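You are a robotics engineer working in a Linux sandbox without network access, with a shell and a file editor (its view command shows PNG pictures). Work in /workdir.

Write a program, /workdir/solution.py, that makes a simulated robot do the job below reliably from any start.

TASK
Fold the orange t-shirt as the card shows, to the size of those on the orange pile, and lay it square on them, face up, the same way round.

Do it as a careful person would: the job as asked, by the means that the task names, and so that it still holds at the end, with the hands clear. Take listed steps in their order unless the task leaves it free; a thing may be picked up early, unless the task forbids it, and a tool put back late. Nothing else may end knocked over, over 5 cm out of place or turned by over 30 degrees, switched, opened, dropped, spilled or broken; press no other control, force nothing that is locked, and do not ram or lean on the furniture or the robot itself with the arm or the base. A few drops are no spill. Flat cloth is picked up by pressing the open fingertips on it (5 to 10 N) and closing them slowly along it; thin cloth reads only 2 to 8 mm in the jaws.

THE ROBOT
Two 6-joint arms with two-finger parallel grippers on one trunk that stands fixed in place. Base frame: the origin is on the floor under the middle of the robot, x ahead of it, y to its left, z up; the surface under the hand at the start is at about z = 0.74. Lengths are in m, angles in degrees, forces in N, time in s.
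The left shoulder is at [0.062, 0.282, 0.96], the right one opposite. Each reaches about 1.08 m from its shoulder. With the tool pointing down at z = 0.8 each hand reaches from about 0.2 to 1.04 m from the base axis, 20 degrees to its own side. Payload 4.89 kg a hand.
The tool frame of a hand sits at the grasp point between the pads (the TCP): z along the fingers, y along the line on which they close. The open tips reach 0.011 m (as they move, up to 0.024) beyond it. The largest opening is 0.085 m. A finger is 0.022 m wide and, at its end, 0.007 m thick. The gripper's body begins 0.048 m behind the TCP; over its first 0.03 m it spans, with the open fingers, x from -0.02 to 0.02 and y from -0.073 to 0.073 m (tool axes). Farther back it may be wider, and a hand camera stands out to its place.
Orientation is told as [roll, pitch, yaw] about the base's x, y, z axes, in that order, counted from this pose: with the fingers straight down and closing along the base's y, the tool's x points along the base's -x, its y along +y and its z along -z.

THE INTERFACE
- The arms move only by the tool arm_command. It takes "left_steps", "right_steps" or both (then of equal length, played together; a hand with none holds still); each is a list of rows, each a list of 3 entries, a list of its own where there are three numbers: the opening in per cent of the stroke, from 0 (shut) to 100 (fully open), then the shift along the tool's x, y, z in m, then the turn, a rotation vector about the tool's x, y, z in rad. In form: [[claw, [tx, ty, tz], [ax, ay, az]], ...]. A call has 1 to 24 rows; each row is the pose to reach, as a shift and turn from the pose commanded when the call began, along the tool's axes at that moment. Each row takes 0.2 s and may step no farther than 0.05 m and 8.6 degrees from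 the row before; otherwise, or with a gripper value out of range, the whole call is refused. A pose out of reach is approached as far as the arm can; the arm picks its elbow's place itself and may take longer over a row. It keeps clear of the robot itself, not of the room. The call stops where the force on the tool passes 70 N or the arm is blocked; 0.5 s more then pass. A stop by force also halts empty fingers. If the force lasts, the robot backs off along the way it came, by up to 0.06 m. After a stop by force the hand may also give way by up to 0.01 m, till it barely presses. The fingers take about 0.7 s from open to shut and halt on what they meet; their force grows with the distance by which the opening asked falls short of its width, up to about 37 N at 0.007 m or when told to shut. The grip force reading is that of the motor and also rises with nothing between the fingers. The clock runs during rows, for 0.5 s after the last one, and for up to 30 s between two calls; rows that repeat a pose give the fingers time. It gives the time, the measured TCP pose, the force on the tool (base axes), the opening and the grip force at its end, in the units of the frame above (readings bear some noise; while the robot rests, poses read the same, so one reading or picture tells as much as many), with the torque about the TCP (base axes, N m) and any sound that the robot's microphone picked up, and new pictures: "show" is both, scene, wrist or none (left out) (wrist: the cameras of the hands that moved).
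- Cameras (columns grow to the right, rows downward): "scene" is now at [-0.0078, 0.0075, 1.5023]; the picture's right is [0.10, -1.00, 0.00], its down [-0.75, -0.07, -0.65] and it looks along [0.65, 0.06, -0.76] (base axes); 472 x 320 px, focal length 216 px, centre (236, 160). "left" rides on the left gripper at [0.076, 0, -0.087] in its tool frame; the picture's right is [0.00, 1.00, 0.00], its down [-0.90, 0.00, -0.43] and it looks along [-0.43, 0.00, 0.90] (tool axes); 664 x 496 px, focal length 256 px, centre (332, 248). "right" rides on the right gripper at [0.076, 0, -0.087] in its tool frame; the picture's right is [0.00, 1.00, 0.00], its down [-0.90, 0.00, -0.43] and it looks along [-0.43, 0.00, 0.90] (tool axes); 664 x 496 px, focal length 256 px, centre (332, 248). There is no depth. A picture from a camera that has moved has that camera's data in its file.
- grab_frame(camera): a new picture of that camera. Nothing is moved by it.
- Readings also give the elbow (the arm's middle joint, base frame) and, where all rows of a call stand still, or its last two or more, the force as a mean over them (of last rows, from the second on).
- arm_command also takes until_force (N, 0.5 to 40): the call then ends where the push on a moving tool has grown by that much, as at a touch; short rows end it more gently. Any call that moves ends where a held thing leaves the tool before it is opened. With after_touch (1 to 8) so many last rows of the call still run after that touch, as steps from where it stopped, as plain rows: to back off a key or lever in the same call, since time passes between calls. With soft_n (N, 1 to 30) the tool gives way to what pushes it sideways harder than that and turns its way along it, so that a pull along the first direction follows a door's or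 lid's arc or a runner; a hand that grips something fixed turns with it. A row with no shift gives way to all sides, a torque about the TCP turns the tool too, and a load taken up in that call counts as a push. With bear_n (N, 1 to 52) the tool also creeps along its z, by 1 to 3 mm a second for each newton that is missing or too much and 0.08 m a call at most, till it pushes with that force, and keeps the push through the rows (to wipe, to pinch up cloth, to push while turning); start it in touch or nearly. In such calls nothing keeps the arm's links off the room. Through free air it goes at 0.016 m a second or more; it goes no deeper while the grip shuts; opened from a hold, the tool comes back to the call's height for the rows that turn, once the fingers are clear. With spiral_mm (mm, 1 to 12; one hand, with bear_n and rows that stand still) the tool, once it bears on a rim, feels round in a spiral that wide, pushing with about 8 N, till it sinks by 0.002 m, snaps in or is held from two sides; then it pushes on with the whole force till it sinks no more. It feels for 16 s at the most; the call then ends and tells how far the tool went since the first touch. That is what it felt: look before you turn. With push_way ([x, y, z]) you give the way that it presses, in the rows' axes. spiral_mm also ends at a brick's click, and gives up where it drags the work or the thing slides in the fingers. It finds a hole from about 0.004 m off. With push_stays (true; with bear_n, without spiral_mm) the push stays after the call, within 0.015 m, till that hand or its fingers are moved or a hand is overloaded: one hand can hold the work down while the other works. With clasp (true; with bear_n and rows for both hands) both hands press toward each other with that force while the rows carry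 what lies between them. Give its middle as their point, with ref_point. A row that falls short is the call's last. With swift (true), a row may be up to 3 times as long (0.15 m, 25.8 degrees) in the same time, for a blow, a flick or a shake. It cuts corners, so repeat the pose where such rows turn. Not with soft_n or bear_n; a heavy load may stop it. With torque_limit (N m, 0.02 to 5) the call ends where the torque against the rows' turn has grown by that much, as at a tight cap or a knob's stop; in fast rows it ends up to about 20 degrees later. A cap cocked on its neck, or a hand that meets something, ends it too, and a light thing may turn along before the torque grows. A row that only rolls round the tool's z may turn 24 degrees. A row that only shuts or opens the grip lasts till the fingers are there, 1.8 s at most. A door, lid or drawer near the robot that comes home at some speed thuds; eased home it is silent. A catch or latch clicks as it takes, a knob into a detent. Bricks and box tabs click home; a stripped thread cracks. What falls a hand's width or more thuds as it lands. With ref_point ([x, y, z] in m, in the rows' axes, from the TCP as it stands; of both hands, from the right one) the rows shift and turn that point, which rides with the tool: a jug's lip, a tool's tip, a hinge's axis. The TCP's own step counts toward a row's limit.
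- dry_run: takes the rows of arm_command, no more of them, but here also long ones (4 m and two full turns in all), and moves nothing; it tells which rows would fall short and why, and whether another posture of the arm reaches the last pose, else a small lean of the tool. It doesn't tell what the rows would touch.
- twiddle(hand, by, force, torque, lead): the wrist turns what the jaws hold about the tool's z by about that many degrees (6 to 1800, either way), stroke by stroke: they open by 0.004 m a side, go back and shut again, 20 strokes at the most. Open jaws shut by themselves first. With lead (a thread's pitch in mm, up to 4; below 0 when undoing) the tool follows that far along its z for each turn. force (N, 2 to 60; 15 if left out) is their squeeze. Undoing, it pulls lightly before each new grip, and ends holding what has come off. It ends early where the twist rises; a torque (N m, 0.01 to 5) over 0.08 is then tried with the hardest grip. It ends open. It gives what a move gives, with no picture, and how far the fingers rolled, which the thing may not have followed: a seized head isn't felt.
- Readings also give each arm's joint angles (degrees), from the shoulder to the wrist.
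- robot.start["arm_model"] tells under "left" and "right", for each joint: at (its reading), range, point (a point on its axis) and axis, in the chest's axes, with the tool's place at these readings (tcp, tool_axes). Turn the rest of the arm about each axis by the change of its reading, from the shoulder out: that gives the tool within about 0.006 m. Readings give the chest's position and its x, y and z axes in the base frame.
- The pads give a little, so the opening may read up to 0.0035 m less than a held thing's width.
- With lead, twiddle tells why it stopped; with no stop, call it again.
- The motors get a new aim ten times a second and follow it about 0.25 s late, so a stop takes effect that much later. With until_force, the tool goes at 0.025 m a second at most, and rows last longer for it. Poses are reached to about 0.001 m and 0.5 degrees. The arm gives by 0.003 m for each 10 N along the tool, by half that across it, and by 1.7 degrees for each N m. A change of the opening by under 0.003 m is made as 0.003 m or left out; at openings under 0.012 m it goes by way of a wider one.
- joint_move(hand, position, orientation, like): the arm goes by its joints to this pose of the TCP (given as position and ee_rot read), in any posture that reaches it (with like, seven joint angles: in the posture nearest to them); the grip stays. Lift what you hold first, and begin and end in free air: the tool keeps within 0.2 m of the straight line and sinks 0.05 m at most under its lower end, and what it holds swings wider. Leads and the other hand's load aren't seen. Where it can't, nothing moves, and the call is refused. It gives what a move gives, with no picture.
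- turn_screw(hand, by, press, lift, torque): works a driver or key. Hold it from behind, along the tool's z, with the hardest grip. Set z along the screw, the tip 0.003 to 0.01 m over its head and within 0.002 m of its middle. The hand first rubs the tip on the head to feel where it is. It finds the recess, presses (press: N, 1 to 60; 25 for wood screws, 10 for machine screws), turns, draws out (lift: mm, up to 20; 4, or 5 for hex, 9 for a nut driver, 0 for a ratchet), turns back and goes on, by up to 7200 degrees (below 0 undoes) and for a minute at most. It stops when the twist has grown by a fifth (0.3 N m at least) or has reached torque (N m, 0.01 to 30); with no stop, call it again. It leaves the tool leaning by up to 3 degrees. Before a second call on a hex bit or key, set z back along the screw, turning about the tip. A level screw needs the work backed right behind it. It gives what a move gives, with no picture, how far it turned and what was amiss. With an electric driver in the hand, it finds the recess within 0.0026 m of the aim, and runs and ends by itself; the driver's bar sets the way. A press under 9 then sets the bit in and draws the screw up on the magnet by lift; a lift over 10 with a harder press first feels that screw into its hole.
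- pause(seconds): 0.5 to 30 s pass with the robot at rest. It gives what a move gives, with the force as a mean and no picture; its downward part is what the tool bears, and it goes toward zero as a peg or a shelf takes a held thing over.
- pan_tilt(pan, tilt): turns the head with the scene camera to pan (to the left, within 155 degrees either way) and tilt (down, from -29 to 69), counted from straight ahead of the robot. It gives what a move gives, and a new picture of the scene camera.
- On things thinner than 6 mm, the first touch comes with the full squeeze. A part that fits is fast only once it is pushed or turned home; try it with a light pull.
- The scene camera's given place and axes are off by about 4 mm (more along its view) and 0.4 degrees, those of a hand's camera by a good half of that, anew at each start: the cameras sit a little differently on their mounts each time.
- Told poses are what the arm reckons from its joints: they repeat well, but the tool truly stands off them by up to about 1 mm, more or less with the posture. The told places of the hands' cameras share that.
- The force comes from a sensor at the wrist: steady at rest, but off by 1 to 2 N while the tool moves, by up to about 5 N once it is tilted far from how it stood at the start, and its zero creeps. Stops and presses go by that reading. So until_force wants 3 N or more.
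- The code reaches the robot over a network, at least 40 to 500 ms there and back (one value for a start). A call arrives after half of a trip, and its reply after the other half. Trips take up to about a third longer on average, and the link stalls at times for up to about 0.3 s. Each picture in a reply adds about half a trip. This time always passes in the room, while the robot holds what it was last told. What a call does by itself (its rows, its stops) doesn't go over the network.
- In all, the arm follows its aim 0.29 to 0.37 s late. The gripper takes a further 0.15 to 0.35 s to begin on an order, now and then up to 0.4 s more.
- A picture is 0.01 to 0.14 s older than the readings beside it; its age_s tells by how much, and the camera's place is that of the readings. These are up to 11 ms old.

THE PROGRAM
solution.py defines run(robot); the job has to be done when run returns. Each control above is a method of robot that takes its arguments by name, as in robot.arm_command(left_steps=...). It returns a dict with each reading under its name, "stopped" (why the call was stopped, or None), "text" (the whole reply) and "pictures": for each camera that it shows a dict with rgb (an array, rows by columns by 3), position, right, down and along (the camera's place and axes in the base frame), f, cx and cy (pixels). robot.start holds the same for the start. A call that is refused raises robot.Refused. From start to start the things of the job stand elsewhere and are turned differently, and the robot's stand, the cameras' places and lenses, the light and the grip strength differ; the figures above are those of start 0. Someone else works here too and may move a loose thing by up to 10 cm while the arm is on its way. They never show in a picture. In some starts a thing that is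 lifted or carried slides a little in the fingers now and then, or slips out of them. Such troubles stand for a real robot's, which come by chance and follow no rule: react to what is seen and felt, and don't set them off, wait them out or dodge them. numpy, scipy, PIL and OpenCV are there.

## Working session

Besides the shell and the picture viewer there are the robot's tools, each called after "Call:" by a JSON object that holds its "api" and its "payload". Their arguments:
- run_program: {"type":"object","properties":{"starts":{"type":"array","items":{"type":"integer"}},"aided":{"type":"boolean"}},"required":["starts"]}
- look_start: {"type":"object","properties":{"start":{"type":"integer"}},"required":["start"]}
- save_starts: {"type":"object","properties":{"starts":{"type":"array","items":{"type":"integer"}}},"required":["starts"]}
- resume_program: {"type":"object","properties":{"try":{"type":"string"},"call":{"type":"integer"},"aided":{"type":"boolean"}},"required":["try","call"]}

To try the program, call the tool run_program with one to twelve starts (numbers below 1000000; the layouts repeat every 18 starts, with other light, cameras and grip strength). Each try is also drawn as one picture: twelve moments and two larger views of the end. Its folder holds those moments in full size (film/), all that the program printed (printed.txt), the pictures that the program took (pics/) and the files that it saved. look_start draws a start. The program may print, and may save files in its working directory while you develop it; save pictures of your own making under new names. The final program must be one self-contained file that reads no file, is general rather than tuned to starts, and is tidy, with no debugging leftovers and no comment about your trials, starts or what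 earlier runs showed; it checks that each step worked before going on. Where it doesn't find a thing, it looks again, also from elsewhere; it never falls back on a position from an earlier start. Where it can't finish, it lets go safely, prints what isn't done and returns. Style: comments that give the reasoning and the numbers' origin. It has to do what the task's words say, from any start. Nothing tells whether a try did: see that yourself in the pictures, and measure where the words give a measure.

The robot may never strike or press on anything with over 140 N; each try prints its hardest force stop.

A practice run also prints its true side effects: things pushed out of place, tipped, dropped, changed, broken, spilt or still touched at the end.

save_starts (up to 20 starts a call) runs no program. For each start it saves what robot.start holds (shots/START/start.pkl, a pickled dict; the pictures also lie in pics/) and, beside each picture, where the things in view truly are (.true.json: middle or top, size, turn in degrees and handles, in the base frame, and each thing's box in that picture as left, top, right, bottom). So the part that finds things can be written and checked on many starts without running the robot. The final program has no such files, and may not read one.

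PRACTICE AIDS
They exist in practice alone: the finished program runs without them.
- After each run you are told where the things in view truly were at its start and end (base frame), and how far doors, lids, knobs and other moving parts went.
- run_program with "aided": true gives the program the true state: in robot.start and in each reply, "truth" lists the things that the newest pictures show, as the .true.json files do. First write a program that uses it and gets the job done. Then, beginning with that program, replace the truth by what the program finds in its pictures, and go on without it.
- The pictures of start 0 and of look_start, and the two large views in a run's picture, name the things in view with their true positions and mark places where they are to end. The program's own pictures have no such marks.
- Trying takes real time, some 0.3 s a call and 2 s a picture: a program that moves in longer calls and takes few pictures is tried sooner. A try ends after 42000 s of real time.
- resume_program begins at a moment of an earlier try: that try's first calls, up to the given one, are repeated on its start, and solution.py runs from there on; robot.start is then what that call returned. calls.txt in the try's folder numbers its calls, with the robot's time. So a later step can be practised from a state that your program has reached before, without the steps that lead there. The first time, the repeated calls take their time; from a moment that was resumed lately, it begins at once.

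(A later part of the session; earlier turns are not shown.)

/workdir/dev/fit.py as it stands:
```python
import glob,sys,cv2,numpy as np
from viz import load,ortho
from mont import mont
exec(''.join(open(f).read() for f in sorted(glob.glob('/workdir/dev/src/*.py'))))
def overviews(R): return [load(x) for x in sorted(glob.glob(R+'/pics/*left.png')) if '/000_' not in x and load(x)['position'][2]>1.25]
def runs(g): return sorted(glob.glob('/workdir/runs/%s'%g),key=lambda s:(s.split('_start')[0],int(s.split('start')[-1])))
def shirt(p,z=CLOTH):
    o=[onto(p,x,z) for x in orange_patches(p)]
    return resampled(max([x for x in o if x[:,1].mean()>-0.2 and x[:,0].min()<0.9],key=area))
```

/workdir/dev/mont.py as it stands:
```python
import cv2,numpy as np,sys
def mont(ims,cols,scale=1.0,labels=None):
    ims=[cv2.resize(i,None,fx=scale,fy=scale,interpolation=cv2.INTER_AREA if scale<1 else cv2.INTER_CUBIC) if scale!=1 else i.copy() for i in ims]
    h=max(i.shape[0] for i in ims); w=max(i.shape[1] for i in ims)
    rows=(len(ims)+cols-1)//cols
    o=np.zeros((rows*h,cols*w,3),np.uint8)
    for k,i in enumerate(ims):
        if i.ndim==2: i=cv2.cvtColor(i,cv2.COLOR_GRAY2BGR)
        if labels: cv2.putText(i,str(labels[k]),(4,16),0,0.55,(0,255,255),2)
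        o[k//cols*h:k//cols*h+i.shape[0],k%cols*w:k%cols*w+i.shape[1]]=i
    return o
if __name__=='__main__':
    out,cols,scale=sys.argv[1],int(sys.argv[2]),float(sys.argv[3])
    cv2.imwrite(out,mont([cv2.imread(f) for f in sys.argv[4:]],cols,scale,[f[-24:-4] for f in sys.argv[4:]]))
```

```bash
cd /workdir/dev; cat m2.py; echo ------; cat mock.py; echo ------; cat lg.py; echo -----; cat fin.py; echo ------; cat t8.py; ls /workdir /workdir/runs 2>/dev/null | head -50
```

```text
from mock import *
import glob,sys
exec(''.join(open(f).read() for f in sorted(glob.glob('src/*.py'))+['harness.py',sys.argv[1]]))
import io,contextlib,builtins
T=np.array([PEAK,SEAM,SLEEVE_TIP,SLEEVE_LOW,ARMPIT,HEM]); T=np.vstack([T,T[::-1]*(1,-1),[[0.016,0]]])
def hook(name,after):
    old=getattr(Job,name)
    def new(self,*a,**k):
        m.report('  look') if 0 else None
        r=old(self,*a,**k); after(r,*a); m.report('  %d %s'%(i,name)); return r
    setattr(Job,name,new)
def st(f,pts): m.f=f; m.pts=pts; m.shirt=f.at(*pts.T)
def cut(r,f,s,side):
    p=m.pts.copy(); p[p[:,1]*side>0.102,1]=0.102*side; st(m.f,p)
hook('face_down',lambda r,*a: st(r,T)); hook('spread',lambda r,*a: st(r,T)); hook('side_in',cut)
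hook('square_up',lambda r,*a: st(r,m.pts)); hook('hem_to_top',lambda r,*a: st(m.f,np.array([[0,.105],[.24,.105],[.24,-.105],[0,-.105]])))
hook('turn_over',lambda r,*a: None)
_rep=Mock.report
def rep(s,tag):
    with contextlib.redirect_stdout(io.StringIO()) as o: _rep(s,tag)
    if o.getvalue().strip()!=tag.strip(): builtins.print(o.getvalue(),end='')
Mock.report=rep
P0=dict(P) if 'P' in globals() else None
for i in map(int,sys.argv[2:]):
    if P0: P.update(P0)
    m=Mock(i); run(m); m.report('  %d end'%i)
------
"""kinematic stand-in: checks rows, reach, joint limits, gaps; draws flat pictures"""
import numpy as np,cv2,json,pickle
from scipy.spatial.transform import Rotation as Rot
from ik2 import joints
from caps import caps,gap
from base import rot,DOWN
LIM=np.array([[-170,170],[-95,112],[2,164],[-66,273],[-170,170],[-175,175]])
EDGE={0:.495,1:.345,2:.345,4:.395,7:.295,9:.495,12:.445,14:.345,17:.495,3:.445,5:.395,6:.395,8:.445,10:.345,11:.445,13:.395,15:.395,16:.395}
def things(i):
    T={}
    for c in ('scene','left','right'):
        for t in json.load(open('/workdir/dev/../shots/%d/pics/000_%s.true.json'%(i,c)))['things']:
            T[t['name']+('top' if t['name'].startswith('folded') and t['centre'][2]>0.76 else '')]=t
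    return T
def rect(c,yaw,l,w):
    a=np.radians(yaw); u=np.array([np.cos(a),np.sin(a)]); v=np.array([-u[1],u[0]])
    return np.array([np.array(c[:2])+i*l/2*u+j*w/2*v for i,j in ((1,1),(-1,1),(-1,-1),(1,-1))])
CRUMPLE=np.load('/workdir/dev/crumple.npy')
class Mock:
    class Refused(Exception): pass
    def __init__(s,i,verbose=False):
        st=pickle.load(open('/workdir/shots/%d/start.pkl'%i,'rb')); s.T=things(i); s.verbose=verbose
        s.pose={h:(np.array(st[h+'_position']),rot(*st[h+'_ee_rot']),100) for h in ('left','right')}
        s.edge=s.T['teal lantern rib']['centre'][1]*0+EDGE[i]; s.t=0; s.n=0; s.worst={}; s.rec=[]
        t=s.T['orange t-shirt']; o=np.array(t['own_corners'])[:,:2]; o0=np.array([[0.534,0.212],[0.478,-0.074],[0.702,-0.138],[0.622,0.257]])
        M,_=cv2.estimateAffinePartial2D(o0.astype('f4'),o.astype('f4'),method=cv2.LMEDS); s.shirt=CRUMPLE@M[:,:2].T+M[:,2]; s.shirt_z=0.742
        p=s.T['folded orange t-shirttop']; s.pile=rect(p['centre'],p['yaw']+90,0.235,0.205)
        c=s.T.get('folding card') or dict(centre=[0.87,{7:-0.48,9:-0.26,10:-0.476,11:-0.44,8:-0.45}.get(i,p['centre'][1]+0.03)],yaw=-90)
        s.card=c; a=np.radians(c['yaw']+90); s.cu=np.array([np.cos(a),np.sin(a),0]); s.cv=np.array([-np.sin(a),np.cos(a),0])
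        s.cardpts=np.array([np.r_[c['centre'][:2],0.74]+s.cu*t*0.079+s.cv*w+(0,0,0.205*(1-abs(t))) for t in np.linspace(-1,1,31) for w in np.linspace(-.16,.16,23)])
        from scipy.spatial import cKDTree; s.ctree=cKDTree(s.cardpts)
        s.start=s.read(); s.hook=None
    def read(s,**k):
        r=dict(time=s.t,stopped=None,text='',pictures={},**k)
        for h,(p,R,c) in s.pose.items():
            r[h+'_position']=p.round(4).tolist(); r[h+'_ee_rot']=Rot.from_matrix(R@DOWN).as_euler('xyz',degrees=True).round(2).tolist()
            r[h+'_wrist_force']=[0,0,k.get('F',0)]; r[h+'_grip_width']=max(0.004,c*0.000853); r[h+'_finger_force']=0
        return r
    def note(s,key,val,txt):
        if key not in s.worst or val>s.worst[key][0]: s.worst[key]=(round(float(val),3),txt)
    def arm_command(s,left_steps=None,right_steps=None,**kw):
        S={h:r for h,r in (('left',left_steps),('right',right_steps)) if r}; s.n+=1
        n=len(next(iter(S.values()))); assert 1<=n<=24 and all(len(r)==n for r in S.values())
        base=dict(s.pose)
        for k in range(n):
            for h,rows in S.items():
                c,t,w=rows[k]; p0,R0,_=base[h]; assert 0<=c<=100
                p=p0+R0@t; R=R0@Rot.from_rotvec(w).as_matrix(); pp,RR,_=s.pose[h]
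                rv=np.degrees(Rot.from_matrix(RR.T@R).as_rotvec())
                assert np.linalg.norm(p-pp)<=(0.15 if kw.get('swift') else 0.05) and (np.linalg.norm(rv)<=8.6 or np.linalg.norm(rv[:2])<1e-3 and abs(rv[2])<=24),(k,p-pp,rv)
                s.pose[h]=(p,R,c); q,D=joints(h,p,R)
                s.note('D '+h,D,'call %d row %d'%(s.n,k))
                over=np.maximum(LIM[:,0]-q,q-LIM[:,1]); over[2]=q[2]-164; s.note('joint '+h,over.max(),'q%d call %d row %d'%(over.argmax()+1,s.n,k))
                s.note('sing '+h,abs(q[4]-90),'call %d'%s.n)
            s.rec.append((s.n,{h:s.pose[h] for h in s.pose}))
            C={h:caps(h,*s.pose[h][:2])[0] for h in s.pose}
            g=gap(C['left'],C['right']); s.note('-gap',-g[0],'%s call %d row %d'%(g[1],s.n,k))
            for h in S:
                for name,(a,b,r) in C[h].items():
                    P=a+(b-a)*np.linspace(0,1,12)[:,None]
                    s.note('-card',r-s.ctree.query(P)[0].min(),'%s %s call %d row %d'%(h,name,s.n,k))
                    s.note('-lantern',r-np.hypot(np.maximum(s.edge+0.085-P[:,1],0),np.maximum(P[:,2]-0.885,0))[P[:,0]>0.42].min(initial=9),'%s %s call %d row %d'%(h,name,s.n,k))
                    s.note('-wall',P[:,0].max()+r-1.01,'%s %s call %d row %d'%(h,name,s.n,k))
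                    if name=='fing': continue
                    d=np.hypot(np.maximum(0.43-P[:,0],0),np.maximum(P[:,2]-0.74,0)).min()-r
                    s.note('-table',-d,'%s %s call %d row %d'%(h,name,s.n,k))
        if 'bear_n' in kw:
            for h in S:
                p,R,c=s.pose[h]; s.pose[h]=(p+0.001*R[:,2],R,c)
        s.t+=0.2*n+0.5
        if s.hook: s.hook(s)
        return s.read(F=kw.get('bear_n',0))
    def pause(s,seconds): s.t+=seconds; s.n+=1; return s.read()
    def dry_run(s,**k): s.n+=1; return dict(text='every row is in reach')
    def grab_frame(s,camera):
        s.n+=1
        if camera=="scene": return dict(pictures={"scene":dict(position=(0,0,0))})
        p,R,c=s.pose[camera]
        pic=dict(position=p+R@(0.076,0,-0.087),right=R[:,1],down=R@(-0.903,0,-0.43),along=R@(-0.43,0,0.903),f=256.,cx=332.,cy=248.)
        u,v=np.meshgrid(np.arange(664)+.5,np.arange(496)+.5)
        ray=pic['along']+((u-332)/256)[...,None]*pic['right']+((v-248)/256)[...,None]*pic['down']
        img=np.zeros((496,664,3),np.uint8)+np.uint8((95,88,80))
        def paint(poly,z,col):
            P=pic['position'][:2]+ray[...,:2]*((z-pic['position'][2])/np.minimum(ray[...,2],-1e-3))[...,None]
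            m=np.zeros((1200,2400),np.uint8); cv2.fillPoly(m,[np.int32(np.c_[poly[:,1]+1.2,poly[:,0]]*1000*8)],255,8,3)
            k=cv2.remap(m,np.float32((P[...,1]+1.2)*1000),np.float32(P[...,0]*1000),cv2.INTER_LINEAR)>127; img[k]=col
        paint(rect((0.711,s.edge+0.4),0,0.562,0.8),0.74,(95,135,105)); paint(rect((0.711,s.edge-0.52),0,0.562,1.04),0.74,(215,208,200))
        paint(s.pile,0.778,(200,105,45)); paint(s.shirt,s.shirt_z,(200,105,45))
        paint(rect(np.r_[s.card['centre'][:2],0]+0.11*s.cv,0,0.06,0.06),0.845,(200,105,45))
        pic['rgb']=img
        return dict(pictures={camera:pic},text='')
    def report(s,tag=''):
        print(tag,' | '.join('%s %s %s'%(k,*v) for k,v in sorted(s.worst.items()) if not(k.startswith('sing') and v[0]<55 or k.startswith('joint') and v[0]<-4 or k.startswith('D') and v[0]<0.81 or k=='-gap' and v[0]<-0.06 or k in('-table','-card','-lantern','-wall') and v[0]<-0.015))); s.worst={}
------
"""compact view of pinches etc: lg.py run [starts]"""
import sys,re,glob
for R in sorted(glob.glob('/workdir/runs/%s_start*'%sys.argv[1]),key=lambda s:int(s.split('start')[-1])):
    if len(sys.argv)>2 and R.split('start')[-1] not in sys.argv[2:]: continue
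    out=[]; prev=None
    for l in open(R+'/log.txt'):
        if l.startswith('#'):
            w=re.findall(r' w([\d.]+)',l); z=re.findall(r'[lr] \[[^,]+, [^,]+, ([^\]]+)\]',l); F=re.findall(r'F\[[^,]+, [^,]+, ([^\]]+)\]',l)
            if "'bear_n': 7" in l and ' n1 ' in l: out.append('%s pinch(%s)'%(l.split()[0],'/'.join('%.1f'%(1000*float(x)) for x in w)))
            last=l.split()[:4]
        elif '>>' in l: out.append(last[0]+' >>'+l.strip()[3:130])
        elif l.startswith('   truth'):
            t=re.search(r"'top_z': ([\d.]+)",l).group(1)
            if not out or out[-1]!='z'+t: out.append('z'+t)
        elif l.split(' ')[0] in('strip','pack','note'): out.append('['+re.sub(r'(\.\d{3})\d+',r'\1',l.strip())+']')
    print(R.split('_')[-1],last[3],'s:',' '.join(out))
-----
"""fin.py run_glob [cols] [scale]: last right picture, rectified round the pile, with the pile's true box"""
import sys,glob,cv2,json,re,numpy as np
from viz import load,ortho
from mont import mont
from mock import things,rect
ims=[];lab=[]
for R in sorted(glob.glob('/workdir/runs/%s'%sys.argv[1]),key=lambda s:(s.split('_start')[0],int(s.split('start')[-1]))):
    f=sorted(glob.glob(R+'/pics/*.png'))[-1]
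    if 'right' not in f: continue
    n=int(R.split('start')[-1]); t=things(n%18)['folded orange t-shirttop']; c=t['centre']
    x=(c[0]-0.18,c[0]+0.19); y=(c[1]-0.17,c[1]+0.17)
    o=ortho(load(f),z=0.795,x=x,y=y,res=0.0008,grid=False)
    b=rect(c,t['yaw']+90,0.244,0.215); cv2.polylines(o,[np.int32(np.c_[(y[1]-b[:,1])/0.0008,(x[1]-b[:,0])/0.0008])],True,(255,120,0),1,cv2.LINE_AA)
    ims.append(o); lab.append(R.split('/')[-1].replace('_start',':'))
cv2.imwrite('/workdir/dev/out/a.png',mont(ims,int(sys.argv[2]) if len(sys.argv)>2 else 4,float(sys.argv[3]) if len(sys.argv)>3 else 0.9,lab))
------
from fit import *
from ster import frame as tframe
np.set_printoptions(precision=3,suppress=True,linewidth=200)
def ink(p,o,z):
    q=np.int32(pixel_of(p,o,z)); m=cv2.erode(cv2.fillPoly(np.zeros(p['rgb'].shape[:2],'u1'),[q],1),np.ones((5,5)))
    rgb=np.float32(p['rgb']); k=(m>0)&(rgb[...,2]>0.85*rgb[...,0])
    return k.sum()/m.sum(), onto(p,np.argwhere(k)[:,::-1],z).mean(0) if k.any() else None
for R in runs('025_*'):
    ov=overviews(R); n=int(R.split('start')[-1])
    if len(ov)<8: continue
    S=[shirt(p) for p in ov[:7]]
    f1,m1=fitted(BODY[BODY[:,0]>0.25],S[1],Frame((0.376,0),21)); f2,m2=fitted(BODY,S[2],Frame((0.446,0.01),21))
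    f3,m3=fitted(BODY[BODY[:,1]>-0.09],S[3],f2)
    print(n,'ink',[round(ink(p,s,CLOTH)[0],3) for p,s in zip(ov[:3],S)],'f1',f1.origin,round(f1.angle,1),np.percentile(m1,[50,90]),'f2',np.percentile(m2,[50,90,100]),'A %.3f'%area(S[2]),'f3',np.percentile(m3,[90]),'%.3f'%f3.local(S[3])[:,1].min(),'%.3f %.3f'%(f3.local(S[4])[:,1].max(),f3.local(S[4])[:,1].min()))
    b,l,w=boxed(S[6],0); print('    pack %.3f %.3f %.1f fill %.2f'%(l,w,b.angle,area(S[6])/l/w),end=' ')
    c,u,v=tframe(n)
    F=sorted(glob.glob(R+'/pics/*.png')); rs=[load(x) for x in F[3:] if 'right' in x]; top=[p for p in rs if p['position'][2]>1.17 and abs(p['along'][2]+0.9)<0.03]
    get=lambda p,z:max([onto(p,q,z) for q in orange_patches(p) if np.linalg.norm(onto(p,q,z).mean(0)-c)<0.12],key=area)
    o=get(top[-2],0.765); f,l,w=boxed(o,0); o2=get(top[-1],0.79)
    e=f.local(o2); print('ink',f.local(ink(top[-2],o,0.781)[1]) if 0 else f.local(ink(top[-2],get(top[-2],0.781),0.781)[1]),f.local(ink(top[-1],get(top[-1],0.805),0.805)[1]),'edges',e.min(0)-(0,-w/2),e.max(0)-(l,w/2))
    k=[i for i,x in enumerate(F) if 'scene' in x and '000_' not in x][0]; p=load(F[k-1]); seen=resampled(max([onto(p,q,0.765) for q in orange_patches(p)],key=area))
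    e=f.local(resampled(o))[::3]; model=e[(e[:,0]<0.02)&(e[:,1]<w/2-0.04)|(e[:,1]<0.02-w/2)&(e[:,0]<0.18)]
    res=[]
    for d in ((0,0),(0.07,0.07),(-0.07,0.07),(0.07,-0.07),(-0.07,-0.07),(0,0.1)):
        fits=[fitted(model,seen,Frame(f.origin+d+(a,b),f.angle)) for a in (0,-.07,.07) for b in (0,-.07,.07)]
        g,m=min(fits,key=lambda x:x[1].mean()); res.append((f.local(g.origin),round(g.angle-f.angle,1),round(m.mean(),4)))
    print('    ',res[0],[round(float(np.linalg.norm(r[0]-res[0][0])),3) for r in res[1:]])
/workdir:
dev
pics
runs
shots
solution.py
start0

/workdir/runs:
003_start0
004_start0
005_start0
006_start0
007_start0
008_start0
009_start0
010_start0
011_start0
012_start0
012_start1
012_start12
012_start14
012_start17
012_start2
012_start4
012_start7
012_start9
013_start0
013_start7
014_start0
014_start7
015_start0
015_start1
015_start10
015_start11
015_start2
015_start3
015_start4
015_start5
015_start6
015_start7
015_start8
015_start9
016_start0
016_start1
016_start10
016_start11
016_start2
016_start3
016_start4
```

```bash
cd /workdir/dev; cat st.py; echo -----; cat ster.py; echo -----; cat t6.py; echo ----; cat endv.py; df -h /workdir | tail -1
```

```text
"""st.py run_glob index x0,x1,y0,y1 cols scale: the index-th overview picture, rectified and cropped"""
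import sys,glob,cv2,numpy as np
from viz import load,ortho
from mont import mont
ims=[];lab=[]; b=eval(sys.argv[3])
for R in sorted(glob.glob('/workdir/runs/%s'%sys.argv[1]),key=lambda s:(s.split('_start')[0],int(s.split('start')[-1]))):
    f=[x for x in sorted(glob.glob(R+'/pics/*left.png')) if '/000_' not in x and load(x)['position'][2]>1.25]
    for k in sys.argv[2].split(','):
        if int(k)>=len(f): continue
        ims.append(ortho(load(f[int(k)]),z=0.745,x=b[:2],y=b[2:],res=0.001,grid=False)); lab.append(R.split('/')[-1].replace('_start',':'))
cv2.imwrite('/workdir/dev/out/a.png',mont(ims,int(sys.argv[4]),float(sys.argv[5]),lab))
-----
"""ster.py run_glob which(0/1): height maps over the pile from stereo triples; prints edges in the pile's true frame"""
import sys,glob,cv2,json,numpy as np,re,ast
from viz import load,project
from mont import mont
from mock import things
np.set_printoptions(precision=3,suppress=True,linewidth=200)
def frame(n):
    t=things(n%18)['folded orange t-shirttop']; c=np.array(t['centre'][:2]); a=np.radians(t['yaw']+90)
    return c,np.array([np.cos(a),np.sin(a)]),np.array([-np.sin(a),np.cos(a)])
def sweep(pics,c,u,v,res=0.001):
    A,B=np.meshgrid(np.arange(0.17,-0.17,-res),np.arange(0.15,-0.15,-res),indexing='ij'); XY=c+A[...,None]*u+B[...,None]*v
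    zs=np.arange(0.776,0.835,0.001); cost=[]; cols=[]
    G=[cv2.GaussianBlur(np.float32(p['rgb']).mean(-1),(0,0),0.6) for p in pics]
    for z in zs:
        P=np.dstack([XY,np.full_like(A,z)]); I=[]
        for p,g in zip(pics,G):
            x,y=project(p,P); i=cv2.remap(g,x.astype('f4'),y.astype('f4'),cv2.INTER_CUBIC); i=i-cv2.GaussianBlur(i,(0,0),5); I.append(i/np.sqrt(cv2.GaussianBlur(i*i,(0,0),5)+1))
        cost.append(cv2.GaussianBlur(np.var(I,0),(0,0),5))
    H=zs[np.argmin(cost,0)]; H=cv2.medianBlur(np.float32(H),5)
    x,y=project(pics[1],np.dstack([XY,np.full_like(A,0.795)])); rgb=cv2.remap(pics[1]['rgb'],x.astype('f4'),y.astype('f4'),cv2.INTER_CUBIC)
    return H,rgb
if __name__=='__main__':
    ims=[];lab=[]
    for R in sorted(glob.glob('/workdir/runs/%s'%sys.argv[1]),key=lambda s:int(s.split('start')[-1])):
        n=int(R.split('start')[-1]); f=[load(x) for x in sorted(glob.glob(R+'/pics/*right.png'))[-6:]]; f=[p for p in f if 1.03<p['position'][2]<1.1]
        if len(f)<3: continue
        c,u,v=frame(n); k=int(sys.argv[2])*3; H,rgb=sweep(f[k:k+3],c,u,v)
        r=np.float32(rgb); m=((r[...,0]-r[...,2])/np.maximum(r[...,0],60)>0.42).astype('u1'); cs,_=cv2.findContours(m,0,1); m=cv2.drawContours(m*0,[max(cs,key=cv2.contourArea)],0,1,-1)
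        rows,cols=np.nonzero(m); inner=cv2.erode(m,np.ones((15,15)))>0
        print(n,'far %.3f near %.3f left %.3f right %.3f'%(0.17-rows.min()/1e3,0.17-rows.max()/1e3,0.15-cols.min()/1e3,0.15-cols.max()/1e3),'h pct',np.percentile(H[inner],[10,50,90,99])-0.781)
        col=cv2.applyColorMap(np.uint8(np.clip((H-0.781)/0.045,0,1)*255),cv2.COLORMAP_JET); col[m==0]=0
        o=np.ascontiguousarray(rgb[...,::-1])
        for im in (o,col): cv2.rectangle(im,(150-107,170-122),(150+107,170+122),(255,200,100),1)
        ims.append(np.hstack([o,col]) if len(sys.argv)<4 else o); lab.append(n)
    cv2.imwrite('/workdir/dev/out/a.png',mont(ims,3 if len(sys.argv)<4 else 4,0.9 if len(sys.argv)<4 else 1.2,lab))
-----
from fit import *
from ster import frame
import re,ast
np.set_printoptions(precision=3,suppress=True,linewidth=200)
for R in runs(sys.argv[1]):
    n=int(R.split('start')[-1]); c,u,v=frame(n); loc=lambda P:np.c_[(np.atleast_2d(P)[:,:2]-c)@u,(np.atleast_2d(P)[:,:2]-c)@v]
    L=open(R+'/log.txt').read().split('\n')
    if not any(l.startswith('note lay') for l in L): continue
    ps=[load(x) for x in sorted(glob.glob(R+'/pics/*right.png'))[1:]]; ps=[p for p in ps if p['position'][2]>1.17 and abs(p['along'][2]+0.9)<0.03]
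    p=ps[-2]; o=max([onto(p,q,0.765) for q in orange_patches(p) if np.linalg.norm(onto(p,q,0.765).mean(0)-c)<0.06],key=area)
    f,l,w=boxed(o,0)
    k=[i for i,x in enumerate(L) if x.startswith('note lay')][0]
    rel=[x for x in L[k:] if x.startswith('#') and re.search(r'w0\.03[78]',x)][0]
    tips=[]
    for m in re.finditer(r'[lr] (\[.*?\]) (\[.*?\])',rel):
        pos,rot=eval(m.group(1)),eval(m.group(2)); ax=Rotation.from_euler('xyz',rot,degrees=True).as_matrix()@down(); tips.append(np.array(pos)+TIP*ax[:,2])
    bite=[x for x in L[:k] if x.startswith('#')][-1]
    tr=[ast.literal_eval(x.strip()[6:]) for x in L[k:] if x.startswith('   truth')]; tr=[t for t in tr if t['top_z']<0.9][0]
    print(n,'pile o',loc(f.origin)[0],'ang %.1f l %.3f w %.3f'%(f.angle-heading(u),l,w),'tips',loc(np.array(tips)).ravel(),'w',re.findall(r' w([\d.]+)',bite),'\n     corners',loc(np.array(tr['corners'])).ravel(),'neck',loc(tr['neck'])[0],tr['top_z'])
----
"""endv.py run_glob: crops of the end views in film.png"""
import sys,glob,cv2,numpy as np
from mont import mont
ims=[];lab=[]
for R in sorted(glob.glob('/workdir/runs/%s'%sys.argv[1]),key=lambda s:int(s.split('start')[-1])):
    im=cv2.imread(R+'/film.png'); ims.append(im[600:900,800:1120]); lab.append(R.split('start')[-1])
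cv2.imwrite('/workdir/dev/out/a.png',mont(ims,4,1.3,lab))
/dev/vda        252G  1.9G   80G   3% /
```

```bash
cd /workdir/dev; python lg.py 025 | cut -c1-520; ls /workdir/runs/025_start56; grep -n "strip" -B6 -A16 /workdir/runs/025_start56/log.txt | sed -n 20,70p | cut -c1-230; sed -n 60,100p /workdir/runs/025_start56/calls.txt | cut -c1-120
```

```text
start54 5406 s: z0.792 [note card -0.166 0.435 0.995 0.497] z0.792 #8 pinch(3.6/4.4) z0.768 #19 pinch(2.9/2.9) z0.757 #30 pinch(2.0/1.6) z0.764 #40 pinch(1.2/2.0) z0.773 [strip [0.456 0.028] 20.066 [0.201 0.210] 0.002] z0.773 [strip [0.429 0.015] 0.290 [0.201 0.212] 0.001] #57 pinch(2.0/2.0) z0.775 [pack [0.429 0.013] 0.290 0.248 0.210 0.012] z0.775 [note lay 0.251 0.010] z1.084 z0.817 z0.816
start55 6517 s: z0.792 [note card -0.308 0.433 0.995 0.349] z0.792 #8 pinch(4.4/4.4) z0.771 #19 pinch(2.8/3.2) z0.754 #30 pinch(2.1/1.6) z0.777 #40 pinch(2.3/2.1) z0.78 [strip [0.456  0.007] 22.462 [0.201  0.209] 0.001] z0.78 [strip [0.426  0.000] 0.436 [0.201 0.212] 0.000] #59 pinch(1.6/0.0) [note retry ['right']] #64 pinch(3.9) z0.789 [pack [0.426  0.000] 0.436 0.247 0.203 0.062] z0.789 [note lay 0.235 0.010] z1.088 z1.025 z0.822 z0.82
start56 6980 s: z0.792 [note card -0.320 0.433 0.991 0.345] z0.792 #8 pinch(3.2/4.7) z0.771 #19 pinch(3.2/2.9) z0.753 #30 pinch(2.9/2.5) z0.779 #40 pinch(4.0/2.2) z0.783 [strip [0.449 0.011] 20.722 [0.203 0.199] 0.002] z0.783 [strip [0.424 0.000] 0.604 [0.203 0.203] 0.004] #57 pinch(2.5/1.1) [note retry ['right']] #62 pinch(2.2) z0.795 [pack [ 0.424 -0.004] 0.604 0.255 0.208 -0.006] z0.795 [note lay 0.252 0.007] z1.096 z0.819 z0.818
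start57 6896 s: z0.792 [note card -0.289 0.427 0.993 0.403] z0.792 #9 pinch(4.9/4.9) z0.772 #20 pinch(4.1/4.1) z0.755 #31 pinch(4.1/2.3) z0.775 #42 pinch(4.1/2.3) z0.77 [strip [0.451 0.007] 23.006 [0.206 0.205] -0.002] z0.77 [strip [ 0.418 -0.002] 0.446 [0.206 0.208] -0.003] #61 pinch(0.0/6.4) [note retry ['left']] #66 pinch(2.0) #68 >>stopped in row 22 (right hand): the held thing left the tool; the commanded pose is now the measured one ['stopped in row 22 (r [note fold stopped] z0.786 [pack [ 0.418 -0.005] 0.446
start58 6380 s: z0.792 [note card -0.226 0.429 0.991 0.395] z0.792 #8 pinch(4.0/4.4) z0.767 #19 pinch(3.2/2.8) z0.754 #30 pinch(3.6/2.8) z0.76 #40 pinch(2.8/2.4) z0.78 [strip [0.445 0.014] 20.622 [0.201 0.218] 0.004] z0.78 [strip [0.423 0.000] 0.163 [0.202 0.219] 0.004] #60 pinch(2.4/2.4) z0.791 [pack [ 0.423 -0.003] 0.163 0.247 0.216 0.029] z0.791 [note lay 0.252 0.011] z1.087 z0.825 z0.822
start59 7153 s: z0.792 [note card -0.279 0.433 0.991 0.397] z0.792 #8 pinch(4.4/4.8) z0.772 #19 pinch(3.2/2.9) z0.756 #30 pinch(3.6/2.3) z0.766 #40 pinch(2.3/2.3) z0.779 [strip [0.451 0.008] 22.724 [0.201 0.210] 0.002] z0.779 [strip [0.425 0.000] 0.174 [0.201 0.213] 0.003] #58 pinch(0.8/0.4) [note retry ['left', 'right']] #63 pinch(3.2/2.0) z0.78 [pack [0.425 0.000] 0.174 0.241 0.209 0.017] z0.78 [note lay 0.251 0.013] z1.082 z0.817 z0.815
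start60 6154 s: z0.792 [note card -0.218 0.431 0.993 0.397] z0.792 #9 pinch(4.3/4.3) z0.77 #20 pinch(3.1/6.0) z0.763 #31 pinch(2.9/3.1) z0.768 #41 pinch(2.9/2.9) z0.768 [strip [0.454 0.003] 23.579 [0.205 0.215] 0.001] z0.767 [strip [0.423  0.001] -0.068 [0.205 0.218] 0.002] #59 pinch(1.7/0.0) [note retry ['right']] #64 pinch(1.2) z0.793 [pack [ 0.423  -0.001] -0.068 0.251 0.219 0.037] z0.793 [note lay 0.252 0.001] z1.089 z1.09 z0.816
start61 5640 s: z0.792 [note card -0.306 0.427 0.995 0.295] z0.792 #8 pinch(3.2/4.0) z0.764 #19 pinch(2.7/2.0) z0.763 #30 pinch(3.5/2.0) z0.765 #40 pinch(1.5/2.0) z0.78 [strip [ 0.458 -0.051 ] 23.011 [0.206 0.209 ] -0.003] z0.78 [strip [ 0.421 -0.001] 0.426 [0.206 0.212] -0.005] #58 pinch(1.3/2.0) z0.785 [pack [ 0.421 -0.005] 0.426 0.248 0.213 0.025] z0.785 [note lay 0.190 0.010] z1.091 z1.092 z1.03 z0.825 z0.819
start62 7010 s: z0.792 [note card -0.265 0.431 0.995 0.393] z0.792 #8 pinch(3.2/3.2) z0.766 #20 pinch(5.3/3.2) z0.757 #31 pinch(3.6/2.9) z0.765 #41 pinch(3.6/1.9) z0.783 [strip [0.456 0.005] 21.512 [0.208 0.203] 0.001] z0.783 [strip [0.424 0.001] 0.186 [0.209 0.209] -0.000] #60 pinch(6.5/0.0) [note retry ['right']] #65 pinch(2.4) z0.779 [pack [ 0.424 -0.002] 0.186 0.244 0.209 0.013] z0.779 [note lay 0.264 0.014] z1.087 z0.82 z0.819
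start63 877 s: z0.792 [note card -0.046 0.429 0.993 0.499] z0.792 #8 pinch(3.6/4.8) #13 >>None ["left hand out of reach, approached as far as the arm can: row 1 (row 1: the arm would meet the robot's body; short by 0.
start64 6547 s: z0.792 [note card -0.287 0.429 0.993 0.345] z0.792 #8 pinch(4.0/3.2) z0.768 #19 pinch(3.6/2.3) z0.756 #30 pinch(2.7/2.1) z0.766 #40 pinch(2.3/2.3) z0.783 [strip [0.450 0.003] 22.159 [0.204 0.206] 0.002] z0.783 [strip [ 0.422 -0.001] 0.284 [0.204 0.208] -0.000] #58 pinch(2.3/1.3) z0.792 [pack [ 0.422 -0.001] 0.284 0.247 0.222 -0.009] z0.792 [note lay 0.250 0.010] z1.087 z0.816 z0.815
start65 6288 s: z0.792 [note card -0.254 0.427 0.989 0.393] z0.792 #8 pinch(3.2/3.2) z0.769 #19 pinch(2.9/2.5) z0.763 #30 pinch(2.5/2.5) z0.765 #40 pinch(3.6/1.5) z0.777 [strip [0.447 0.005] 22.846 [0.205 0.214] 0.004] z0.777 [strip [ 0.419  -0.000] 0.231 [0.206 0.218] 0.005] #58 pinch(2.1/0.0) [note retry ['right']] #63 pinch(1.1) [note retry ['right']] #68 pinch(2.1) z0.797 [pack [ 0.419  -0.004] 0.231 0.245 0.222 0.048] z0.797 [note lay 0.251 0.004] z1.085 z0.818 z0.81
calls.txt
film
film.png
log.txt
pics
printed.txt
solution.py
61-note retry ['right']
62-#58 t158.0 real 4532 n1  | r [0.8994, -0.0809, 0.7946] [-0.2, 8.2, -89.4] F[-0.3, 0.5, -0.4] w0.0011 g28
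63-#59 t159.9 real 4627 n2  | r [0.8948, -0.0824, 0.7742] [0.0, 8.1, -89.4] F[-1.4, -0.1, 0.5] w0.0241 g0
64-#60 t161.3 real 4678 n3 {'bear_n': 7} | r [0.8945, -0.0814, 0.7684] [0.1, 8.1, -89.4] F[-0.7, 0.5, 4.0] w0.0245 g0
65-#61 t162.8 real 4732 n3 {'bear_n': 7} | r [0.8946, -0.0814, 0.7681] [0.1, 8.1, -89.4] F[-1.6, -0.3, 6.6] w0.0245 g0
66-#62 t165.3 real 4828 n1 {'bear_n': 7} | r [0.8947, -0.0813, 0.768] [0.4, 8.2, -89.4] F[-2.3, -0.2, 7.5] w0.0022 g27
67-#63 t166.6 real 4879 n2  | l [0.8971, 0.0886, 0.7784] [-0.2, -7.9, -89.4] F[-0.4, -0.4, -0.7] w0.0025 g10 | r [0.8944, -0.0811, 0.7781] [0.3, 8.2, -89.4] F[-0.3, 0.3, 0.1] w0.0022 g27
68-#64 t172.0 real 5082 n23  | l [0.4469, 0.0842, 0.7948] [35.3, -6.6, -94.0] F[-0.6, -0.8, -0.9] w0.0025 g9 | r [0.4489, -0.088, 0.7982] [34.9, 6.4, -84.9] F[-0.6, 1.2, 0.6] w0.0014 g27
69-#65 t173.8 real 5146 n1  | l [0.447, 0.0843, 0.7946] [35.3, -6.6, -94.0] F[-0.5, -0.5, -0.6] w0.0292 g0 | r [0.4492, -0.088, 0.7983] [34.8, 6.4, -84.9] F[-0.9, 1.2, 0.6] w0.0295 g0
70-#66 t175.6 real 5191 n5  | l [0.4075, 0.084, 0.8348] [35.3, -6.6, -94.0] F[-0.6, -0.6, -1.7] w0.0295 g0 | r [0.4099, -0.0885, 0.8383] [34.8, 6.4, -84.9] F[-1.2, 1.7, 0.2] w0.0295 g0
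71-#67 t179.9 real 5200 n17  | l [0.6393, 0.1314, 1.2096] [-0.5, -3.1, 0.1] F[0.0, 0.2, -0.1] w0.0853 g0 | r [0.6125, -0.488, 1.103] [-0.1, 0.5, 0.0] F[-0.1, 0.7, -0.2] w0.0853 g0
72-   truth {'centre': [0.573, 0.003, 0.754], 'corners': [[0.667, 0.103, 0.759], [0.448, 0.081, 0.756], [0.435, -0.075, 0.764], [0.678, -0.098, 0.759]], 'top_z': 0.795, 'own_corners': [[0.442, 0.025, 0.747], [0.436, -0.07, 0.755],
60 161.3 s arm_command
61 162.8 s arm_command
62 165.3 s arm_command
63 166.6 s arm_command
64 172.0 s arm_command
65 173.8 s arm_command
66 175.6 s arm_command
67 179.9 s arm_command
68 180.2 s grab_frame
69 180.8 s grab_frame
70 185.3 s arm_command
71 186.4 s arm_command
72 194.6 s arm_command
73 196.4 s arm_command
74 197.6 s arm_command
75 201.2 s arm_command
76 205.5 s arm_command
77 205.8 s grab_frame
78 206.2 s grab_frame
79 208.6 s arm_command
80 213.5 s arm_command
81 215.2 s arm_command
82 217.4 s arm_command
83 221.8 s arm_command
84 222.1 s grab_frame
85 222.5 s grab_frame
86 224.3 s arm_command
87 224.6 s grab_frame
88 226.1 s arm_command
89 226.4 s grab_frame
90 228.0 s arm_command
91 228.2 s grab_frame
92 230.5 s arm_command
93 232.4 s arm_command
94 233.7 s arm_command
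95 235.5 s arm_command
96 237.4 s arm_command
97 238.7 s arm_command
98 242.2 s arm_command
99 244.1 s arm_command
100 245.4 s arm_command
```

```bash
cd /workdir/dev; python st.py '025_*' 6 0.38,0.74,-0.2,0.2 4 0.9
```

```text
(no output)
```

View /workdir/dev/out/a.png

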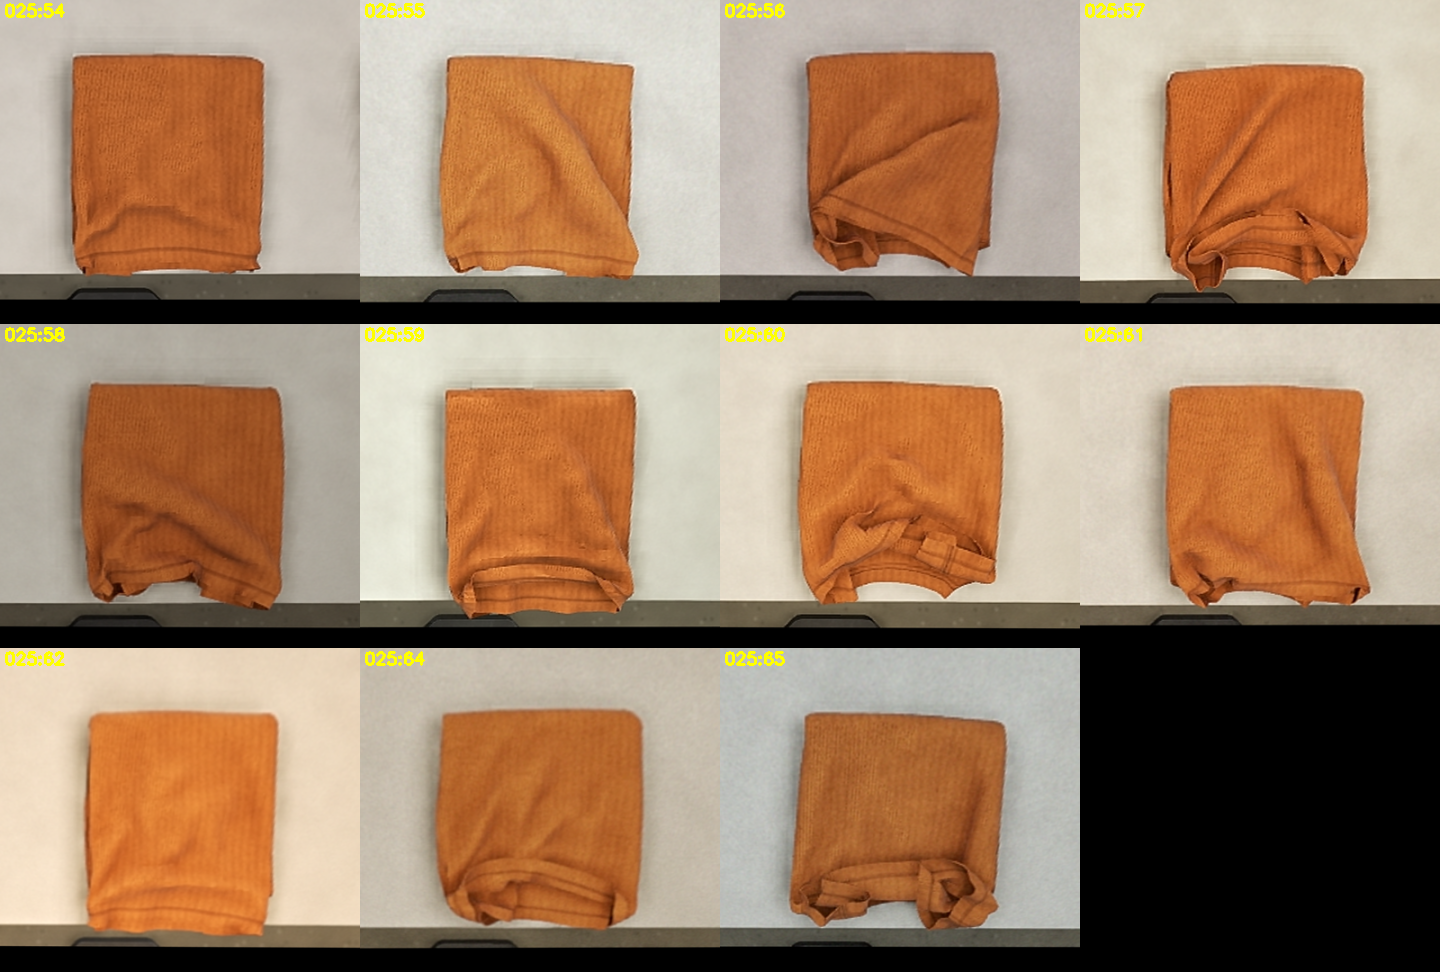

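```bash
cd /workdir/dev; for s in 56 60 65 57; do grep -n "^strip" -B2 -A1 /workdir/runs/025_start$s/log.txt | tail -4 | cut -c1-200; done; cat viz.py; cat mont.py; cat fit.py
```

```text
54-#52 t141.3 real 4089 n15  | l [0.64, 0.1309, 1.2104] [0.0, -2.8, -0.1] F[0.1, 0.5, -0.5] w0.0853 g0 | r [0.6115, -0.4896, 1.0986] [0.3, 0.1, 0.0] F[-0.7, 0.5, -0.2] w0.0853 g0
55-   truth {'centre': [0.663, 0.003, 0.748], 'corners': [[0.919, 0.097, 0.743], [0.445, 0.088, 0.743], [0.454, -0.098, 0.749], [0.918, -0.089, 0.75]], 'top_z': 0.783, 'own_corners': [[0.911, 0.064, 0
56:strip [0.4248 0.0001] 0.6041278463352627 [0.2034 0.2035] 0.004313754666926196
57-#54 t146.2 real 4102 n12  | l [0.8099, 0.0896, 0.8997] [-0.1, -8.1, -89.4] F[0.1, -0.1, -0.4] w0.0245 g0 | r [0.7003, -0.083, 0.9396] [-0.4, 8.1, -89.4] F[-0.4, -0.2, -0.4] w0.0245 g0
55-#53 t133.4 real 3597 n14  | l [0.6404, 0.1304, 1.21] [-0.1, -2.8, -0.2] F[0.1, 0.1, 0.6] w0.0852 g0 | r [0.6101, -0.456, 1.1013] [-0.3, -0.1, -0.3] F[0.1, -0.9, 0.6] w0.0852 g0
56-   truth {'centre': [0.662, 0.0, 0.747], 'corners': [[0.914, 0.11, 0.745], [0.456, 0.104, 0.75], [0.45, -0.098, 0.748], [0.916, -0.103, 0.742]], 'top_z': 0.767, 'own_corners': [[0.912, 0.047, 0.754
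57:strip [0.423  0.0012] -0.06864959442930581 [0.2055 0.2187] 0.0024154298864724148
58-#55 t137.1 real 3610 n12  | l [0.8102, 0.0982, 0.9001] [-0.1, -8.3, -90.0] F[0.2, 0.1, 0.8] w0.0240 g0 | r [0.7001, -0.095, 0.9387] [-0.3, 7.6, -90.3] F[-0.3, -1.0, 1.1] w0.0235 g0
54-#52 t121.1 real 2963 n13  | l [0.6404, 0.1315, 1.21] [-0.4, -3.0, 0.2] F[0.2, 0.0, 0.1] w0.0851 g0 | r [0.6107, -0.3707, 1.1014] [0.0, 0.0, 0.2] F[0.0, 0.5, 0.0] w0.0851 g0
55-   truth {'centre': [0.664, 0.002, 0.747], 'corners': [[0.908, 0.112, 0.752], [0.457, 0.097, 0.757], [0.454, -0.094, 0.744], [0.922, -0.092, 0.746]], 'top_z': 0.777, 'own_corners': [[0.911, 0.051, 
56:strip [ 0.419  -0.0002] 0.23117798783598625 [0.2066 0.2183] 0.005673993915772284
57-#54 t124.8 real 2974 n12  | l [0.8101, 0.0994, 0.9] [-0.2, -8.1, -89.7] F[0.2, -0.4, 0.4] w0.0239 g0 | r [0.7006, -0.0897, 0.9403] [-0.4, 7.8, -89.6] F[-0.1, 0.2, 0.0] w0.0239 g0
57-#55 t131.9 real 4149 n13  | l [0.6408, 0.1311, 1.2105] [-0.3, -3.2, -0.1] F[0.1, 0.0, -0.1] w0.0853 g0 | r [0.6102, -0.3886, 1.0997] [0.3, -0.1, 0.2] F[-0.7, -0.1, 0.1] w0.0853 g0
58-   truth {'centre': [0.657, -0.003, 0.747], 'corners': [[0.911, 0.096, 0.751], [0.451, 0.098, 0.746], [0.438, -0.097, 0.744], [0.911, -0.104, 0.744]], 'top_z': 0.77, 'own_corners': [[0.907, 0.039, 
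59:strip [ 0.4184 -0.0021] 0.4466438000683797 [0.2069 0.2089] -0.003200480873191375
60-#57 t135.7 real 4161 n12  | l [0.8107, 0.0919, 0.8998] [-0.1, -8.0, -89.7] F[0.2, -0.1, 0.3] w0.0244 g0 | r [0.6996, -0.0894, 0.9403] [0.0, 8.1, -89.5] F[-0.9, -0.4, -0.3] w0.0235 g0
import numpy as np, cv2, pickle, json, glob, sys
def load(png):
    d=json.load(open(png[:-4]+'.json')); d={k:(np.array(v) if isinstance(v,list) else v) for k,v in d.items()}
    d['rgb']=cv2.imread(png)[:,:,::-1].copy(); return d
def project(pic,P):
    d=np.asarray(P,float)-pic['position']; z=d@pic['along']
    return pic['cx']+pic['f']*(d@pic['right'])/z-0.5, pic['cy']+pic['f']*(d@pic['down'])/z-0.5
def ortho(pic,z=0.742,x=(0.38,1.08),y=(-0.65,0.55),res=0.001,grid=True):
    X,Y=np.meshgrid(np.arange(x[1],x[0],-res),np.arange(y[1],y[0],-res),indexing='ij')
    u,v=project(pic,np.dstack([X,Y,np.full_like(X,z)]))
    o=cv2.remap(pic['rgb'],u.astype('f4'),v.astype('f4'),cv2.INTER_CUBIC)[:,:,::-1].copy()
    if grid:
        g=o.copy()
        for gx in np.arange(np.ceil(x[0]*20)/20,x[1],0.05):
            r=int(round((x[1]-gx)/res)); cv2.line(g,(0,r),(o.shape[1],r),(255,255,0),1); cv2.putText(o,'%.2f'%gx,(0,r-2),0,0.4,(255,0,0),1)
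        for gy in np.arange(np.ceil(y[0]*20)/20,y[1],0.05):
            c=int(round((y[1]-gy)/res)); cv2.line(g,(c,0),(c,o.shape[0]),(255,255,0),1); cv2.putText(o,'%.2f'%gy,(c+2,o.shape[0]-4),0,0.4,(255,0,0),1)
        o=cv2.addWeighted(o,0.75,g,0.25,0)
    return o
if __name__=='__main__':
    cv2.imwrite('/workdir/dev/out/a.png',ortho(load(sys.argv[1]),float(sys.argv[2]) if len(sys.argv)>2 else 0.742))
import cv2,numpy as np,sys
def mont(ims,cols,scale=1.0,labels=None):
    ims=[cv2.resize(i,None,fx=scale,fy=scale,interpolation=cv2.INTER_AREA if scale<1 else cv2.INTER_CUBIC) if scale!=1 else i.copy() for i in ims]
    h=max(i.shape[0] for i in ims); w=max(i.shape[1] for i in ims)
    rows=(len(ims)+cols-1)//cols
    o=np.zeros((rows*h,cols*w,3),np.uint8)
    for k,i in enumerate(ims):
        if i.ndim==2: i=cv2.cvtColor(i,cv2.COLOR_GRAY2BGR)
        if labels: cv2.putText(i,str(labels[k]),(4,16),0,0.55,(0,255,255),2)
        o[k//cols*h:k//cols*h+i.shape[0],k%cols*w:k%cols*w+i.shape[1]]=i
    return o
if __name__=='__main__':
    out,cols,scale=sys.argv[1],int(sys.argv[2]),float(sys.argv[3])
    cv2.imwrite(out,mont([cv2.imread(f) for f in sys.argv[4:]],cols,scale,[f[-24:-4] for f in sys.argv[4:]]))
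import glob,sys,cv2,numpy as np
from viz import load,ortho
from mont import mont
exec(''.join(open(f).read() for f in sorted(glob.glob('/workdir/dev/src/*.py'))))
def overviews(R): return [load(x) for x in sorted(glob.glob(R+'/pics/*left.png')) if '/000_' not in x and load(x)['position'][2]>1.25]
def runs(g): return sorted(glob.glob('/workdir/runs/%s'%g),key=lambda s:(s.split('_start')[0],int(s.split('start')[-1])))
def shirt(p,z=CLOTH):
    o=[onto(p,x,z) for x in orange_patches(p)]
    return resampled(max([x for x in o if x[:,1].mean()>-0.2 and x[:,0].min()<0.9],key=area))
```

```bash
cd /workdir/dev; python st.py '025_*' 5 0.38,0.98,-0.16,0.16 6 0.75
```

```text
(no output)
```

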